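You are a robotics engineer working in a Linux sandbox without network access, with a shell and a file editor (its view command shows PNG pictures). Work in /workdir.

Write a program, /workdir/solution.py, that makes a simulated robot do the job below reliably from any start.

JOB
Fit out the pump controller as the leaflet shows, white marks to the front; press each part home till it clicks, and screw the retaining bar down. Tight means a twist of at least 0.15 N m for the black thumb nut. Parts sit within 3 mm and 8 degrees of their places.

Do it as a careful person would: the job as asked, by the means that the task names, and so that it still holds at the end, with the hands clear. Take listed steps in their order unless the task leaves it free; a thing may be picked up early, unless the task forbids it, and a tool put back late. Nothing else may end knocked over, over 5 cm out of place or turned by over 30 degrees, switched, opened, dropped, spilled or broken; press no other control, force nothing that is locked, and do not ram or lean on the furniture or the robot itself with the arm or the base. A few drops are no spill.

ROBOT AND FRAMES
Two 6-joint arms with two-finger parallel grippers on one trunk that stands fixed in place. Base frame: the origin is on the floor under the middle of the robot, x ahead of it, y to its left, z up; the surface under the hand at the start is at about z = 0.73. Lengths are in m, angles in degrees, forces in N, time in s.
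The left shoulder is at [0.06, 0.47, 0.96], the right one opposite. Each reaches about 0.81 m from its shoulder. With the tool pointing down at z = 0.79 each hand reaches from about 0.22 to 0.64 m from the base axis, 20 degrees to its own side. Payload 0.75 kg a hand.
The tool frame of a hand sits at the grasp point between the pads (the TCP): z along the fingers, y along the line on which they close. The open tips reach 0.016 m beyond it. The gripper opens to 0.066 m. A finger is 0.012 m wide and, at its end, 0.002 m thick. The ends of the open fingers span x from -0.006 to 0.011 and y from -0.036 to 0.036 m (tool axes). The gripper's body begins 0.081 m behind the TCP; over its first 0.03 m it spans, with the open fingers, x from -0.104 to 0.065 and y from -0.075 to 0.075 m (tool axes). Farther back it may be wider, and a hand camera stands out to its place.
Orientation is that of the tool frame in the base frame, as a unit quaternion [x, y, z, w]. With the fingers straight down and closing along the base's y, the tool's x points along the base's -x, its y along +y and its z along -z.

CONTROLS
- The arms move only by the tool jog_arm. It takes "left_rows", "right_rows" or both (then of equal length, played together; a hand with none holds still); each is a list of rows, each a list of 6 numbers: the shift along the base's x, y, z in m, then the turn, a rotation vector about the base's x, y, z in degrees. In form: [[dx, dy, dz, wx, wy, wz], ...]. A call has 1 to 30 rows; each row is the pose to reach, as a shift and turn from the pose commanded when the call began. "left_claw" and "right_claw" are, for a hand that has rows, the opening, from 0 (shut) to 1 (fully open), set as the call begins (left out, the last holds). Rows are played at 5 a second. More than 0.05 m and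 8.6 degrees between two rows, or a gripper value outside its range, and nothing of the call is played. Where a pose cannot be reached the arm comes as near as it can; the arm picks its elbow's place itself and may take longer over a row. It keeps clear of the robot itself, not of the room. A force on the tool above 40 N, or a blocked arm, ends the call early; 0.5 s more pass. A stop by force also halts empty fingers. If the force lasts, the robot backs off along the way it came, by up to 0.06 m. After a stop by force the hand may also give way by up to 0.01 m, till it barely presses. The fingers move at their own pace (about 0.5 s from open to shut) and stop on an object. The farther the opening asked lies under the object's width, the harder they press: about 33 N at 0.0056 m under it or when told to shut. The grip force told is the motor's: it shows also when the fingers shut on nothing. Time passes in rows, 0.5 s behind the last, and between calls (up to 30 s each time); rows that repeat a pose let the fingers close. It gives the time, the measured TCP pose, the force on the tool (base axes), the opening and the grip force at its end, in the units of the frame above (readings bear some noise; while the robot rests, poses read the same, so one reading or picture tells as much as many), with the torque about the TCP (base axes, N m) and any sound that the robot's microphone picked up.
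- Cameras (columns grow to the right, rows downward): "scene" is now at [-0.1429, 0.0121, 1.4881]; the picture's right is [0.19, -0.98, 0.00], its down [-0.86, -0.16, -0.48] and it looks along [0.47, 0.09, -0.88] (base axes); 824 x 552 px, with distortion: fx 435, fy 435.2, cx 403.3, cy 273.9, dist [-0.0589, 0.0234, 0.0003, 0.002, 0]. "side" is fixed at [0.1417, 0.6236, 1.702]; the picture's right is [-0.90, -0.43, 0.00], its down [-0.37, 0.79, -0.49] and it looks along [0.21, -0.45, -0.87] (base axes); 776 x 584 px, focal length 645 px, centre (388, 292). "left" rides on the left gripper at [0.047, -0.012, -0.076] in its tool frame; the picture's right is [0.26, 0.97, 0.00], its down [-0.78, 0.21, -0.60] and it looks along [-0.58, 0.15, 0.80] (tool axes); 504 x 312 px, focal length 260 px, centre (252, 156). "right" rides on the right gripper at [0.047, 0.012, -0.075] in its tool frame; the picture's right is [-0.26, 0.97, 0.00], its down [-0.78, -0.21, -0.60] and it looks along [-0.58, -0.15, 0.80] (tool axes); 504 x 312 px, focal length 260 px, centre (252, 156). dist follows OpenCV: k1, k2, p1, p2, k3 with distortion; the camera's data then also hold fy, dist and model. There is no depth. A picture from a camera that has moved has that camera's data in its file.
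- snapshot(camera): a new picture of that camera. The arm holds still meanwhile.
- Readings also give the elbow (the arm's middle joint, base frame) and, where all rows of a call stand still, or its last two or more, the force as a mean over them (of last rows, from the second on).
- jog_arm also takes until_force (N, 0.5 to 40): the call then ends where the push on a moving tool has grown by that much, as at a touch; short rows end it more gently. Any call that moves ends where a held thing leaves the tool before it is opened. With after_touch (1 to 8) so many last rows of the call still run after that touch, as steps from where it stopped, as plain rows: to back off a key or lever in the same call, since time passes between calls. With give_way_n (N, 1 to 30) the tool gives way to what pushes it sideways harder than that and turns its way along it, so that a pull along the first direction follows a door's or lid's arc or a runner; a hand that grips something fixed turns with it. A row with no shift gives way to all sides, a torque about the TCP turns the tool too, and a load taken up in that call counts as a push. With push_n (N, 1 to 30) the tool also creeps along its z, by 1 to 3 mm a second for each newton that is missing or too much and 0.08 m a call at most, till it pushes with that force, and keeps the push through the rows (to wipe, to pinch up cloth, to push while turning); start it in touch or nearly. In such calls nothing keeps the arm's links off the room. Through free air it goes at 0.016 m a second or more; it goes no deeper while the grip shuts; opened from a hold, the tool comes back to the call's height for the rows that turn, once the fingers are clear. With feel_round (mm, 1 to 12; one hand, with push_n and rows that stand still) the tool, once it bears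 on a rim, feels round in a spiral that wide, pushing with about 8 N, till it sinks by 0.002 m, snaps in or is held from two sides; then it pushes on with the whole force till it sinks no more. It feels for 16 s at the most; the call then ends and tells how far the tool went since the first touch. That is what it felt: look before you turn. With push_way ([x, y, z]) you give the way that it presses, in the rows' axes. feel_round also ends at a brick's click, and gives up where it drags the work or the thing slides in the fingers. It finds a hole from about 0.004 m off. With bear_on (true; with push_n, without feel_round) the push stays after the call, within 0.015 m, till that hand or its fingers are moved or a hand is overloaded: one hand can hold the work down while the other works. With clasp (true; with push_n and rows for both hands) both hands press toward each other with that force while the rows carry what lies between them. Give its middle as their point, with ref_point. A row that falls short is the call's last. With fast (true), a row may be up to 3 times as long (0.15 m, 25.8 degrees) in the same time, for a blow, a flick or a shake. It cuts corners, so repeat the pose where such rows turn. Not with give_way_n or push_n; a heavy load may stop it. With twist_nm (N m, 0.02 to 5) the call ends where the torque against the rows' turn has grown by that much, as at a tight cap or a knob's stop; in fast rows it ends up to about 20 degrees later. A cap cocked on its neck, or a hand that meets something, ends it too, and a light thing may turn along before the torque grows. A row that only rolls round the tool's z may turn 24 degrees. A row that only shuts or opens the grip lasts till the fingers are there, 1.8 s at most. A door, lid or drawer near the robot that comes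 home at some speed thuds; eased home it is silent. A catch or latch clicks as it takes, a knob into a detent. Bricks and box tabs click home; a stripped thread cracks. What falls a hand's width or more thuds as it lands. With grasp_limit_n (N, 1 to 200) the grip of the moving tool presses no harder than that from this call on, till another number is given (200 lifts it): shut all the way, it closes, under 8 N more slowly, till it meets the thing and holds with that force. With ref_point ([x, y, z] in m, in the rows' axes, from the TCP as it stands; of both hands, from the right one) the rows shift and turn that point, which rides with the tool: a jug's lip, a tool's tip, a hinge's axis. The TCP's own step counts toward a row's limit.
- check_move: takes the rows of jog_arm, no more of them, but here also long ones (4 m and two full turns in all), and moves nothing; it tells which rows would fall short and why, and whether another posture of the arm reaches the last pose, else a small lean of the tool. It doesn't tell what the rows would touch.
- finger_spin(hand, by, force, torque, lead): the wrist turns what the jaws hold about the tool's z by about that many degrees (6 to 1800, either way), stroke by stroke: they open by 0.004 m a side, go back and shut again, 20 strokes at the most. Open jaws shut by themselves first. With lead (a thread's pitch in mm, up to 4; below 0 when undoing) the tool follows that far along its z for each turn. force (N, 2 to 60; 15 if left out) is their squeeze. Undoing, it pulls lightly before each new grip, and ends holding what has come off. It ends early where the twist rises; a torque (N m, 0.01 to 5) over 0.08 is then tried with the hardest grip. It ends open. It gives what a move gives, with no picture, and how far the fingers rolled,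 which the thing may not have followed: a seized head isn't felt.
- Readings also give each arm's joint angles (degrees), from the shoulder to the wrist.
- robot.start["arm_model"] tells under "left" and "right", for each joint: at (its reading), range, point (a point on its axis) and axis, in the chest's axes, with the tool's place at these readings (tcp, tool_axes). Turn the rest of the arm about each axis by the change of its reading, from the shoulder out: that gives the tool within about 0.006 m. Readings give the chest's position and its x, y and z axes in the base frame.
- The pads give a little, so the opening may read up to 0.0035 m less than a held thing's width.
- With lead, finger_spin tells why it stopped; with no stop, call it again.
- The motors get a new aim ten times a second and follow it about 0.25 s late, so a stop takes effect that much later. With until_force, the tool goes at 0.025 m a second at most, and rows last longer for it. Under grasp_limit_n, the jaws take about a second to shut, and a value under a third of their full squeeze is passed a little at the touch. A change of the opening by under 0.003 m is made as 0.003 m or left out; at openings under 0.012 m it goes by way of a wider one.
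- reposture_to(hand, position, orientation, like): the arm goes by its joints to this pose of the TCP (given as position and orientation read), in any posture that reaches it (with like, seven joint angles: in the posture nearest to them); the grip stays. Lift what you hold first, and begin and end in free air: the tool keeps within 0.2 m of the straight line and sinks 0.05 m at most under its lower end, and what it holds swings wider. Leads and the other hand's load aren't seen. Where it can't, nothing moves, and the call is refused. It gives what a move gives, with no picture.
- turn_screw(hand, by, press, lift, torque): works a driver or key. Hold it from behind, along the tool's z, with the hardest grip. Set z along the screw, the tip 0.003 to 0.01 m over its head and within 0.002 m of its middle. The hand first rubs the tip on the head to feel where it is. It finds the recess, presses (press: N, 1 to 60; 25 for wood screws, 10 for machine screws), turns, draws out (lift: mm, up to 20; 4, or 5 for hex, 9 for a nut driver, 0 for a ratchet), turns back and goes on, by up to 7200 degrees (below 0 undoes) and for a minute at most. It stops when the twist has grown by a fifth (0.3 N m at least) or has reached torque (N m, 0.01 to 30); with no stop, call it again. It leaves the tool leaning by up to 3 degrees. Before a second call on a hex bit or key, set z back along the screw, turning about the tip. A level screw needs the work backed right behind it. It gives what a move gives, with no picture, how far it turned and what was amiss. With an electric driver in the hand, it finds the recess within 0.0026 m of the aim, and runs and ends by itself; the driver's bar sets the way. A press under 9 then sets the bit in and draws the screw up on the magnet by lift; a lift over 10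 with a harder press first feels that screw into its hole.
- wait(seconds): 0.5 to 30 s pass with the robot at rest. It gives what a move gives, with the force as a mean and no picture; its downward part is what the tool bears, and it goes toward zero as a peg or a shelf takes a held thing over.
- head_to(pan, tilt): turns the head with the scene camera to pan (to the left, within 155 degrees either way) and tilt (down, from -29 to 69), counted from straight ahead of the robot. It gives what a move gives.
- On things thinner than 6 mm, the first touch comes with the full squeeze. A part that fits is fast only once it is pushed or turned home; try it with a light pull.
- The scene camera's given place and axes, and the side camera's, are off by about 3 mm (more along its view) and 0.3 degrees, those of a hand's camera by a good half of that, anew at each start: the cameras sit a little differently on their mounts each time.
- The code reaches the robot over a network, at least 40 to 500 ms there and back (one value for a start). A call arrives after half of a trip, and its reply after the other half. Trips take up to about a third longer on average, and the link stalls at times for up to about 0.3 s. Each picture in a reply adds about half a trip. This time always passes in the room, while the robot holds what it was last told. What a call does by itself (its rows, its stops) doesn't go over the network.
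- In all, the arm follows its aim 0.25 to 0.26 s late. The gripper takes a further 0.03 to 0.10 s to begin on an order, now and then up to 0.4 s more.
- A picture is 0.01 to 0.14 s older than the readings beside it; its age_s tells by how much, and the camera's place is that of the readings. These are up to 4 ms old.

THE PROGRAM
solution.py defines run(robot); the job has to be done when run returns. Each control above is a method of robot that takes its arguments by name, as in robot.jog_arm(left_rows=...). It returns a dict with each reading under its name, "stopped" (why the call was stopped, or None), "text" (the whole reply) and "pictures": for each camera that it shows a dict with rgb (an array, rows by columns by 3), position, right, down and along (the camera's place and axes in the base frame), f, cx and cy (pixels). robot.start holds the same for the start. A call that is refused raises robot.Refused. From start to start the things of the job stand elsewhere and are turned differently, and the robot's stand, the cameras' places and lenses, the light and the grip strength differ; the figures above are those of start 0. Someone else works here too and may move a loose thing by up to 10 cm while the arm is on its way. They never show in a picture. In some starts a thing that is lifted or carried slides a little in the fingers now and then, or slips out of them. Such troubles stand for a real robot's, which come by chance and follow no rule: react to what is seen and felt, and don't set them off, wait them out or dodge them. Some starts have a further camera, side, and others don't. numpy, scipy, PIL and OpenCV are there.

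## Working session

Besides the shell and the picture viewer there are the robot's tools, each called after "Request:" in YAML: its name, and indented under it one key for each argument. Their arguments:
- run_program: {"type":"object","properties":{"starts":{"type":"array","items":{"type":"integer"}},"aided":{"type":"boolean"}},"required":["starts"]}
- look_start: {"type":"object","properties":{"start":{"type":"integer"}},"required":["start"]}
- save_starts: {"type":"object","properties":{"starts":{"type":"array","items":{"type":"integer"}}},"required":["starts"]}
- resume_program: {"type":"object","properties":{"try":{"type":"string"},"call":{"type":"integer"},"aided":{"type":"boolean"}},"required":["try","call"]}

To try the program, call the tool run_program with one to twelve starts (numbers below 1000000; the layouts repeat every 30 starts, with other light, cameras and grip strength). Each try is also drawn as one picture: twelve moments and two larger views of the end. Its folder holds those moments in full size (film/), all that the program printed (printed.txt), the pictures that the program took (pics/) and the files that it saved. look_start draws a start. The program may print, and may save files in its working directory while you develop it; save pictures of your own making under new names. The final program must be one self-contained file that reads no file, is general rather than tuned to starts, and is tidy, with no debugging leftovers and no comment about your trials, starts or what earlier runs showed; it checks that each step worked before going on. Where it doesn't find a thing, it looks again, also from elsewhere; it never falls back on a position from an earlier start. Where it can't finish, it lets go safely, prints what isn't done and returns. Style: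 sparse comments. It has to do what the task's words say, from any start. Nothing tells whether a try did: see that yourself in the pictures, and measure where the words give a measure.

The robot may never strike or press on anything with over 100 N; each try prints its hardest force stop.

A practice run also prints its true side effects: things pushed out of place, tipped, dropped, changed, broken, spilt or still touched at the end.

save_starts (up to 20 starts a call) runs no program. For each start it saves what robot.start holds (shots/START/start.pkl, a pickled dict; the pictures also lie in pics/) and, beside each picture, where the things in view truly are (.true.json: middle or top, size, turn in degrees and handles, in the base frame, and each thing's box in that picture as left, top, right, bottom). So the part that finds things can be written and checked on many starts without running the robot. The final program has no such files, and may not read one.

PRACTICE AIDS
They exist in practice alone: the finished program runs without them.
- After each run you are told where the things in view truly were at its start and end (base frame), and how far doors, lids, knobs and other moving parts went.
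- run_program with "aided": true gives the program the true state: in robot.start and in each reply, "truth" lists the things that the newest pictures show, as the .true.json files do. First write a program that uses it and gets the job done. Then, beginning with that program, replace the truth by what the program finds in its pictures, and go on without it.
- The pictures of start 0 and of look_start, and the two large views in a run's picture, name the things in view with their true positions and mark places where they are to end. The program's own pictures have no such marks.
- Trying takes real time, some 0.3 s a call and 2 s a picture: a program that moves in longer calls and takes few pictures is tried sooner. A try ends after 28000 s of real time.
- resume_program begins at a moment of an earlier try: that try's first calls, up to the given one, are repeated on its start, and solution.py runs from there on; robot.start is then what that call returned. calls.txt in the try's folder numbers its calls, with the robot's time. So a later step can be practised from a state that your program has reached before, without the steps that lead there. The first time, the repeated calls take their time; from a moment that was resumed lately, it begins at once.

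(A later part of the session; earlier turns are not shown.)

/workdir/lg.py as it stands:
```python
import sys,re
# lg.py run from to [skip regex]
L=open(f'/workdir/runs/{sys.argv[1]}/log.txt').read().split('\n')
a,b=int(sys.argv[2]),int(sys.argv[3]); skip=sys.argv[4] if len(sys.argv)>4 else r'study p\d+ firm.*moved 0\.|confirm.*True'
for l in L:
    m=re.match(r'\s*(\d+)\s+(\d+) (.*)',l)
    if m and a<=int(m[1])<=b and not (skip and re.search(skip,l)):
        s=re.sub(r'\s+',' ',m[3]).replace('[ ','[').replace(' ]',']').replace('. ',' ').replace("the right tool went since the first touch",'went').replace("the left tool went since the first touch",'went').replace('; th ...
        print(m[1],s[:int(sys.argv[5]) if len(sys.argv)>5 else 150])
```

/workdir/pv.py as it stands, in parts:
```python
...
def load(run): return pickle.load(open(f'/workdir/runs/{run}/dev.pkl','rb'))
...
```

View /workdir/v/a.png

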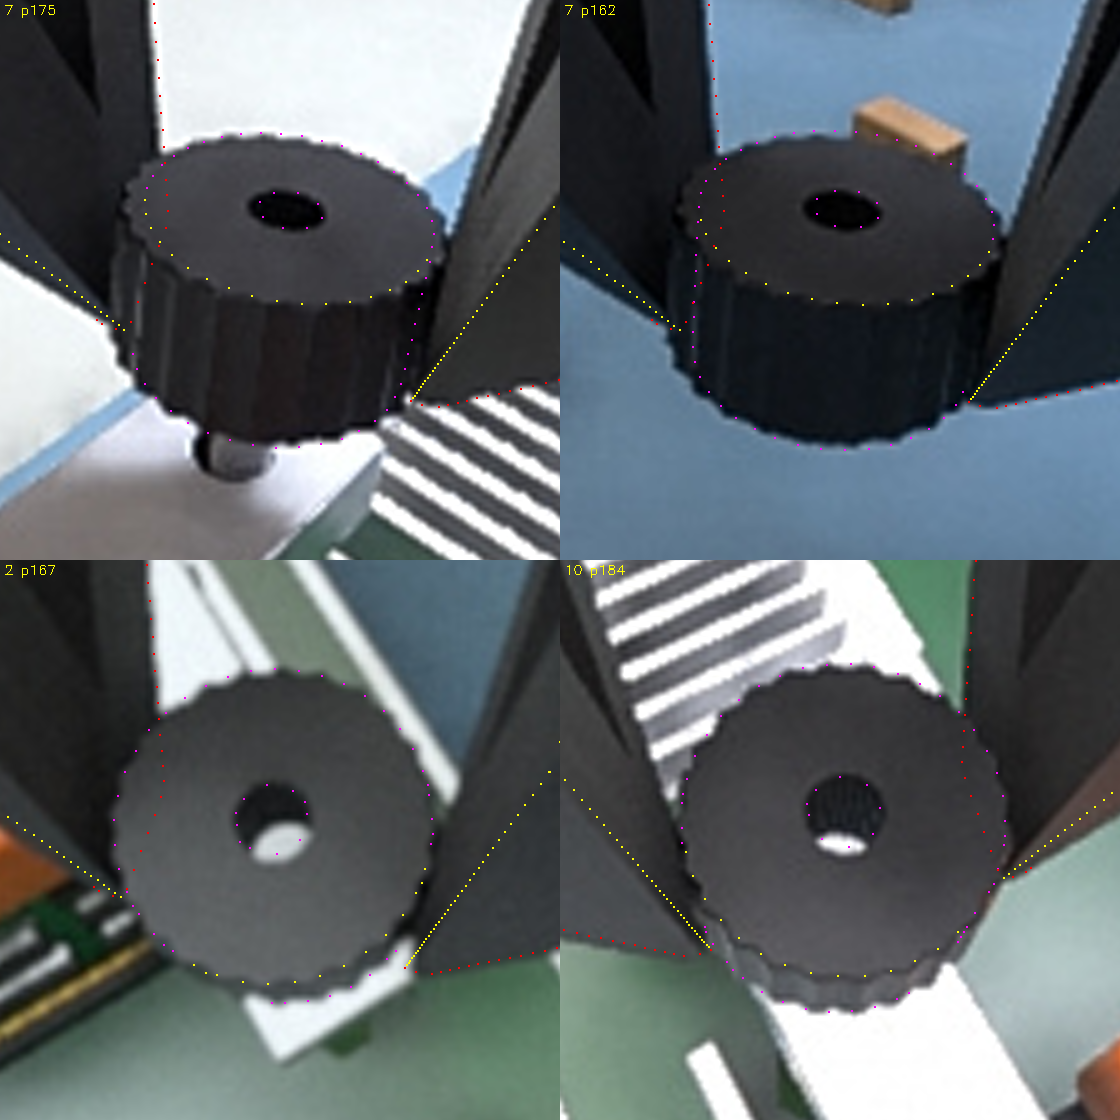

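```bash
cd /workdir && python lg.py 034_start6 0 30 'frame' | head -14; python lg.py 034_start3 0 30 'frame' | grep supply; python - <<'EOF'
from t5 import *
R=load('034_start3')
for i in range(252,266):
    n,k,a=R['calls'][i]; print(i+1,n,len(k.get('right_rows',[])),k.get('right_claw'),a.get('right_position'),a.get('right_force'),a.get('right_finger_gap'),a.get('right_grip_force'),[l for l in a.get('text','').split('\n') if l.startswith('heard')])
EOF
python pv.py 2 -1.5 0 034_start3 7 70 71 034_start6 4
```

```text
5 set up [-0.59 -0.01 -0.74] ['supply module']
11  confirm p3 green plug True 0.59 0.90 1.04 [-40.1 -352.7 8.3] up [1 0 -0.]
13  confirm p4 grey plug True 0.55 0.48 0.80 [113 -397.7 10.9] up [-0.14 -0 -0.99]
15  confirm p5 rear relay True 0.70 0.63 1.01 [-92.1 -228 11.] up [1 0 -0.]
17  confirm p6 front relay True 0.73 0.58 1.02 [19.6 -287.5 10.8] up [1 0 -0.]
25  confirm p10 supply module True 0.69 0.63 1.01 [133.5 -411 19.3] up [-0 -1 0.]
27  confirm p11 left thumb nut True 0.65 0.84 1.07 [-84.2 -355 7.1] up [-0 0 1.]
29  confirm p12 right thumb nut True 0.68 0.73 1.04 [-125.5 -60.4 7.2] up [-0 0 1.]
29 ## point surveyed
29 plan green plug 1200 13.24 R w31 c0.6 30>60(-152,-353 up) R w31 c0.0 15>15(seat)
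19  confirm p7 supply module True 0.46 0.71 0.80 [92.7 -385.1 32.5] up [0 -0 1.]
253 jog_arm 30 0.7727272727272727 [0.6411, -0.2768, 0.8552] [14.5, 3.9, -2.1] 0.0508 0.0 []
254 jog_arm 23 0.7727272727272727 [0.6599, -0.3984, 0.8162] [1.6, 1.0, 4.9] 0.051 0.0 []
255 snapshot 0 None None None None None []
256 jog_arm 5 0.7727272727272727 [0.6682, -0.3547, 0.8082] [-4.5, 4.0, 5.4] 0.0515 2.5 []
257 reposture_to 0 None [0.667, -0.3656, 0.7991] [0.9, 4.8, 8.5] 0.0515 2.8 []
258 reposture_to 0 None [0.6667, -0.3651, 0.7988] [1.1, 4.2, 6.2] 0.0515 1.8 []
259 jog_arm 7 None [0.6788, -0.3582, 0.7903] [-17.0, 3.5, 15.9] 0.0523 4.4 []
260 reposture_to 0 None [0.6789, -0.3581, 0.7902] [-15.7, 3.4, 15.7] 0.0523 4.9 []
261 jog_arm 1 0.0 [0.6826, -0.3578, 0.791] [-5.4, 4.1, 12.4] 0.0 25.5 []
262 jog_arm 1 0.7727272727272727 [0.6819, -0.3525, 0.7912] [0.7, 0.9, 0.3] 0.0512 0.1 []
263 reposture_to 0 None [0.682, -0.3524, 0.7914] [2.3, 0.2, -1.9] 0.0512 0.0 []
264 jog_arm 7 None [0.6592, -0.3643, 0.829] [12.4, 1.8, -4.7] 0.0512 0.0 []
265 snapshot 0 None None None None None []
266 jog_arm 4 None [0.6837, -0.4017, 0.8644] [-14.4, 0.1, 0.9] 0.0512 0.0 []
```

View /workdir/v/a.png

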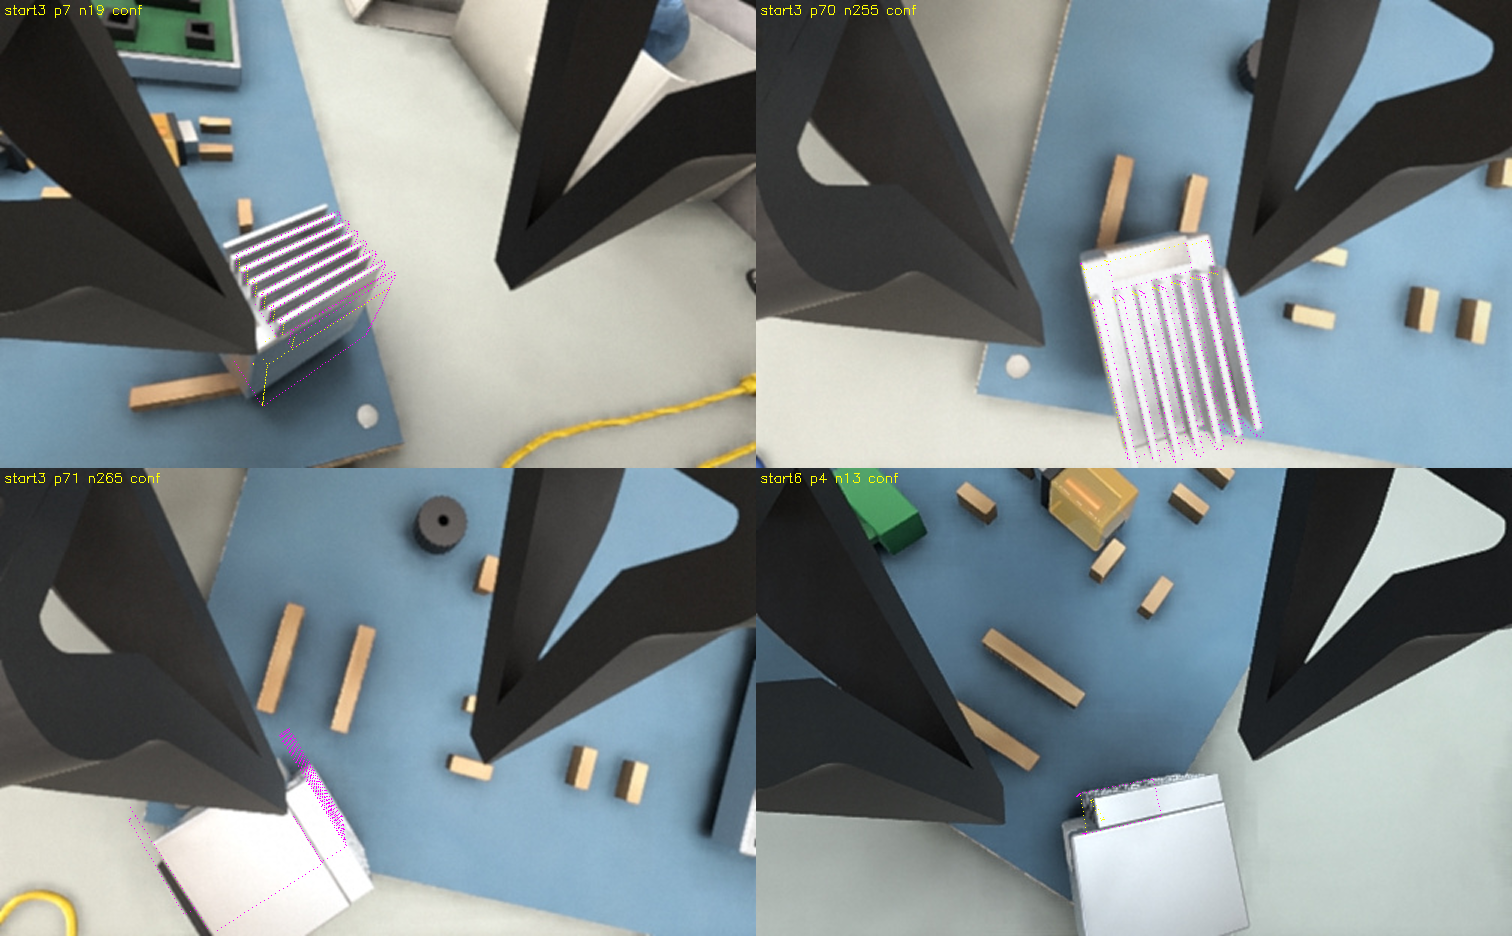

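```bash
cd /workdir; wc -l src/*.py; cat src/ORDER; cat src/main.py
```

```text
  322 src/arm.py
  255 src/base.py
  175 src/find.py
  167 src/fit.py
  143 src/kin.py
   94 src/main.py
   95 src/nuts.py
  106 src/parts.py
   55 src/place.py
   87 src/plan.py
  286 src/solids.py
   92 src/work.py
 1877 total
kin solids place arm parts find base plan work fit nuts main


class Job(Finisher):
    """The steps of the leaflet."""

    def install(self, thing):
        """Brings a thing to its seat and makes it fast there, trying again where that fails."""
        fasten = {BAR: self.lies_home, NUT: self.screw_down}.get(thing.kind, self.press_home)
        arm, troubles = None, 0
        for attempt in range(16):
            try:
                arm = arm if thing.placed else self.place(thing, attempt)
                if thing.placed and fasten(arm, thing):
                    thing.pose, thing.placed, thing.done = thing.seat, True, True
                    return self.rebuild()
                thing.placed = False
            except Lost:
                pass
            except (Trouble, self.robot.Refused):
                troubles += 1
                if troubles > 4:
                    raise
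                self.recover()
        raise Trouble('the %s did not go in' % thing.name)

    def place(self, thing, attempt):
        """One try at getting a thing into its socket or slot, or onto its studs; gives the arm."""
        insert = self.onto_studs if thing.kind.drop else self.into_slot if thing.kind.racked else self.into_socket
        arm = self.fetch(thing)
        arm.clicks = 0
        if insert(arm, pose(rng.normal(size=3) * [1, 1, 0] * .6 * MM * (attempt > 1))):
            self.release(arm, thing, thing.kind.opening(arm.width), .03)
            arm.settle(arm.tool, 0, 1)
            thing.placed = True
            return arm
        thing.shunned.append((arm, self.over(arm, 0)))
        self.lift_off(arm)
        if attempt % 4 == 3:
            thing.votes *= 0
            self.put_away(arm)
            self.recover()

    def lift_off(self, arm):
        entry = arm.thing.kind.entry
        arm.glide(shifted(arm.tool, Z * (entry + .012 - min(self.height(arm), entry))), step=4)
        self.study(arm)

    def back_off(self):
        """Raises the hand in use a little."""
        if self.busy:
            self.busy.glide(shifted(self.busy.tool, Z * .03))

    def recover(self):
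        """Gets the arms out of the way and makes sure where the frame stands."""
        self.back_off()
        with contextlib.suppress(Trouble, self.robot.Refused):
            self.overview(15)

    def put_away(self, arm):
        """Sets the held thing down at a free place."""
        planner = Planner(self, arm.thing)
        places = planner.places(600)
        costs = planner.rate(places, np.arange(len(planner.holds)) == len(planner.holds) - 1, 50, FALL)[:, planner.arms.index(arm), -1]
        for k in np.argsort(costs)[:5]:
            if arm.thing and np.isfinite(costs[k]):
                with contextlib.suppress(Trouble, Lost):
                    self.set_down(arm, places[k])

    def work(self):
        self.set_up()
        for thing in self.things:
            if not thing.stands:
                with contextlib.suppress(Trouble):
                    self.find(thing)
        for thing in self.things:
            self.install(thing)

    def clear_hands(self):
        if self.busy and self.busy.thing:
            self.put_away(self.busy)
        with contextlib.suppress(Trouble):
            self.use(None)
        self.back_off()


def run(robot):
    job = Job(robot)
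    try:
        job.work()
    except (Trouble, robot.Refused) as trouble:
        print('Stopped: %s.' % trouble)
    job.clear_hands()
    left = [thing.name for thing in job.things if not thing.done]
    print('Not done: %s.' % ', '.join(left) if left else 'All parts are fitted and both nuts are tight.')
```

```bash
cd /workdir; cat src/find.py
```

```text
TABLE_Z = .73


def find_frame(pic):
    """The frame's pose in the base frame and how well it fits, from a picture of the scene camera."""
    x, y = np.meshgrid(np.arange(.1, .9, .004), np.arange(-.7, .7, .004), indexing='ij')
    px = pic.pixels(apply(inv(pic.told), np.stack([x, y, x * 0 + TABLE_Z + .034], -1)))
    r, g, b = np.moveaxis(pic.sample(px, pic.rgb).astype('f4'), -1, 0)
    green = ((g > 1.25 * r + 4) & (g > 1.12 * b + 4) & pic.shows(px)).astype('f4')
    u, v = np.meshgrid(*[np.arange(-.2, .201, .004)] * 2, indexing='ij')
    guesses = []
    for yaw in range(-45, 46, 5):
        out = (np.abs(np.stack([u, v], -1) @ rot(Z, yaw)[:2, :2]) - [.075, .165]).max(-1)
        match = cv2.filter2D(green, -1, (1. * (out < .02) - 2 * (out < .02) * (out > 0)).astype('f4'), borderType=cv2.BORDER_CONSTANT)
        guesses.append((match.max(), yaw, x.flat[match.argmax()], y.flat[match.argmax()]))
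    fits = [best_fit(pic, [(FIXED, inv(pic.told) @ pose([x, y, TABLE_Z + .01], rot(Z, yaw)))], doubt([15, 15, 5], [.3, .3, 3]))
            for _, yaw, x, y in sorted(guesses)[-2:]]
    fit = max(fits, key=lambda f: f.score)
    T = pic.told @ fit.pose
    return pose(T[:3, 3], rot(Z, np.arctan2(T[1, 0], T[0, 0]) / DEG)), fit.score


def seen_from(camera, things):
    return [(model, inv(camera) @ T) for model, T in things]


class Map:
    """A placed picture seen from above, to find where it shows more than the known things."""
    CELL = 2 * MM

    def __init__(self, pic):
        x, y = np.meshgrid(np.arange(-.24, .21, self.CELL), np.arange(-.56, .56, self.CELL), indexing='ij')
        self.pic, self.points = pic, np.stack([x, y, x * 0 + .012], -1)
        q = apply(inv(pic.place), self.points)
        self.px = pic.pixels(q)
        shown = pic.shows(self.px) & (q[..., 2] > .02)
        due = np.zeros(q.shape, 'f4')
        due[shown] = np.nan_to_num(np.vstack([trace([(pic.fixed, inv(pic.place))], rays)[1] for rays in np.array_split(unit(q[shown]), 8)]))
        tone = np.log(pic.sample(self.px, cv2.GaussianBlur(pic.rgb.astype('f4'), (0, 0), .7)) + 20) - pic.cast
        self.strange = shown * np.clip(norm(tone - np.log(due + 20)) / .5 - 1, 0, .3)
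        for colour in BLUE, TABLE, GREEN:
            ground = cv2.erode(np.all(due == colour, -1).astype('u1'), np.ones((3, 3))) > 0
            if ground.any():
                off = tone - np.median(tone[ground], 0)
                around = np.where(ground[..., None], off, rng.normal(size=tone.shape) * .3)
                off -= (cv2.medianBlur(np.clip(around * 128 + 128, 0, 255).astype('u1'), 61) - 128.) / 128
                light = off.mean(-1)
                self.strange[ground] = np.clip(np.hypot(norm(off - light[..., None]) / .11, light / .28) - .6, 0, 1)[ground]
        self.strange[(np.abs(y - .064) < .11) & (np.abs(x - .03) < .11)] *= .3
        r, g, b = np.moveaxis(tone, -1, 0)
        green, amber, dark, pale = (np.clip(value + .5, 0, 1) for value in (
            (g - np.maximum(r, b) - .18) / .15, (r - b - .6) / .25, (4.7 - tone.max(-1)) / .2, (.27 - np.abs(r - b - .03)) / .15))
        plain = pale * (1 - green)
        self.looks = {'green': (green, 9, .5), 'amber': (amber, 11, .3), 'grey': (plain * (1 - dark), 9, 1.2),
                      'steel': ((1 - green) * (1 - amber) * (1 - .3 * dark), 26, .2), 'black': (dark * plain, 8, 1.2),
                      'card': (1 - plain * (1 - dark), 38, .3), 'bar': (plain * (1 - dark), 60, 0)}

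    def blobs(self, look, others, last_seen):
        """The likeliest places of a part with this look."""
        share, radius, apart = self.looks[look]
        share = share * self.strange
        for other in others:
            share = share * (self.pic.sample(self.px, self.pic.cover(other.kind.model, inv(self.pic.place) @ other.pose, 2).astype('u1')) == 0)
        inner, outer = (cv2.GaussianBlur(share.astype('f4'), (0, 0), k * radius * MM / self.CELL) for k in (.55, 1.4))
        match = (inner - apart * outer) * np.clip(1.2 - (np.abs(self.points[..., :2] - [-.03, 0]) - [.165, .44]).max(-1) / .1, .3, 1)
        tops = np.flatnonzero((match > .06) & (match == cv2.dilate(match, np.ones((radius + 1,) * 2))))
        if last_seen is not None:
            match *= 1 + (norm(self.points - last_seen) < .12)
        return self.points.reshape(-1, 3)[tops[np.argsort(-match.flat[tops])]]


def colour_cast(pic, things):
    """How much brighter each colour of the picture is than that of the model, as a logarithm."""
    px = np.c_[tuple(grid(*[np.linspace(4, n - 5, 40) for n in pic.size]))]
    px = px[pic.shows(px)]
    due = trace(seen_from(pic.place, things), pic.rays(px))[1]
    ground = np.all(due == BLUE, 1) | np.all(due == GREEN, 1)
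    return np.median(np.log((pic.sample(px, pic.rgb)[ground] + 20.) / (due[ground] + 20)), 0) if ground.sum() > 25 else np.zeros(3)


def at_centre(kind, T, shift, turn):
    """A covariance in a part's own axes from deviations along and about the board's axes at its centre."""
    return carried(inv(T) @ pose(apply(T, kind.centre)), doubt(shift, turn))


def grounded(pic, kind, T):
    """The pose moved along the line of sight until the part touches the fixed things."""
    poses = shifted(T, np.outer(np.arange(-15, 15, .25) * MM, unit(apply(T, kind.centre) - pic.place[:3, 3])))
    touching = pic.fixed.distance(apply(poses, kind.skin), MM).min(1) < -.1 * MM
    return poses[touching.argmax() if touching.any() else -1]


def colour_match(pic, things):
    """How far the visible surfaces of the first thing have their colours, whatever the shading."""
    model, T = things[0]
    px = np.argwhere(pic.cover(model, T, 0) & ~pic.hidden)[:, ::-1]
    px = px[::len(px) // 900 + 1]
    _, due, _, thing = trace(things, pic.rays(px))
    px, due = px[thing == 0], due[thing == 0]
    if len(px) < 20:
        return 0
    off = np.log(pic.sample(px, pic.rgb) + 20.) - pic.cast - np.log(due + 20)
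    light = off.mean(1)
    _, which, counts = np.unique(due, axis=0, return_inverse=True, return_counts=True)
    return np.average(np.exp(-.5 * (norm(off - light[:, None]) / .25) ** 2 - .5 * ((light + .15) / .5) ** 4), weights=counts[which.ravel()] ** -.6)


def part_fit(pic, kind, T, others, spread, spans=None, odd=0):
    """The fit of a part near a pose on the board, with a merit from its edges and its colours."""
    things = seen_from(pic.place, [(kind.model, T)] + others)
    fit = Fit(pic, things, spread, spans=spans) if spans else best_fit(pic, things, spread)
    fit.on_board, fit.colour = pic.place @ fit.pose, colour_match(pic, [(kind.model, fit.pose)] + things[1:])
    sunk = -pic.fixed.distance(apply(fit.on_board, kind.skin), MM).min() / MM
    fit.merit = fit.score + .5 * fit.colour - .003 * fit.surprise - odd - .04 * np.clip(sunk - 1, 0, 8)
    return fit


def rest_fit(pic, kind, T, others):
    """The fit of a part near a pose: standing in the rack, lying as flat as that, or leaning on something."""
    def fit_near(T, spread, *options):
        return part_fit(pic, kind, T, others, spread + carried(inv(T), pic.spread), *options)

    if kind.racked and T[2, 2] > .9:
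        return fit_near(T, doubt([2, .6, .5], [2, .5, .8]))
    flat = fit_near(T, at_centre(kind, T, [3, 3, .3], [.5, .5, 10]), (7, 4, 2.5, 2))
    T = grounded(pic, kind, fit_near(T, at_centre(kind, T, 3, [7, 7, 10]), (7, 4, 2.5)).on_board)
    return max(flat, fit_near(T, at_centre(kind, T, [2, 2, .3], 4), (3, 2), .04), key=lambda f: f.merit)


def flipped_fits(pic, kind, T, others):
    """The fits of a part that lies as T does, but the other way round."""
    return [part_fit(pic, kind, S, others, at_centre(kind, S, [2.5, 2.5, .5], [1, 1, 3]) + carried(inv(S), pic.spread))
            for S in (T @ flip for flip in kind.flips)
            for S in [shifted(S, Z * (apply(T, kind.model.corners)[:, 2].min() - apply(S, kind.model.corners)[:, 2].min()))]]


def right_way(votes, fits):
    """Of a fit and its flipped ones, the one that this and earlier pictures speak for, with the votes counted from it."""
    votes = votes + [fit.merit for fit in fits]
    best = votes.argmax()
    return fits[best], np.maximum(votes - votes[best], -.6)[np.arange(len(fits)) ^ best]


def locate(pic, kind, point, others):
    """The best fit of a part that is seen about at a point, in any of its resting poses."""
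    camera = inv(pic.place)
    place = np.r_[point[:2], max(.5 - GROUND.cast(np.r_[point[:2], .5], -Z[None])[0][0], -.01)]
    blur = float(np.clip(np.round(.0018 * pic.f[0] / norm(apply(camera, place))), 2, 4))
    shifts = np.c_[tuple(grid(*[np.arange(-7, 8) * np.clip(kind.radius / 15, .002, .004)] * 2, [0]))]
    guesses = []
    for R, odd in kind.faces:
        poses = kind.resting(rot(Z, kind.yaws) @ R, place)
        sight = pic.place[:3, 3] - place
        for T in shifted(poses, sight * [1, 1, 0] * (apply(poses[0], kind.centre)[2] - point[2]) / sight[2]):
            edges = Outline(pic, seen_from(pic.place, [(kind.model, T), (GROUND, pose())]), most=60)
            if len(edges.px) > 20:
                px = pic.pixels(apply(camera @ T, edges.points)[:, None] + shifts @ camera[:3, :3].T)
                step = edges.across[:, None] * blur
                r = edges.response(pic.sample(px + step, pic.blurred(blur)) - pic.sample(px - step, pic.blurred(blur)))
                score = edges.weights @ np.where(pic.shows(px), r / (r + 25), .15) / edges.weights.sum()
                guesses.append((score.max() - odd / 2, odd, shifted(T, shifts[score.argmax()])))
    fits = [(rest_fit(pic, kind, T, others), odd) for _, odd, T in sorted(guesses, key=lambda g: -g[0])[:10]]
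    return max(fits, key=lambda f: f[0].merit - f[1], default=[None])[0]


def read_rack(pic, cards):
    """Gives each card the place in the rack, and the way round, whose colours suit it best."""
    stands = cards[0].stands
    suits = np.array([[max(colour_match(pic, seen_from(pic.place, [(card.kind.model, T @ pose(R=rot(X, lean))), (FIXED, pose())]
                                                       + [(card.kind.model, S) for S in stands[::2] if gap_between(S, T)[0] > 1]))
                           for lean in (-1.5, 1.5)) for T in stands] for card in cards]).reshape(len(cards), -1, 2)
    for card, slot in zip(*linear_sum_assignment(-suits.max(2))):
        cards[card].pose = stands[2 * slot + suits[card, slot].argmax()]
```

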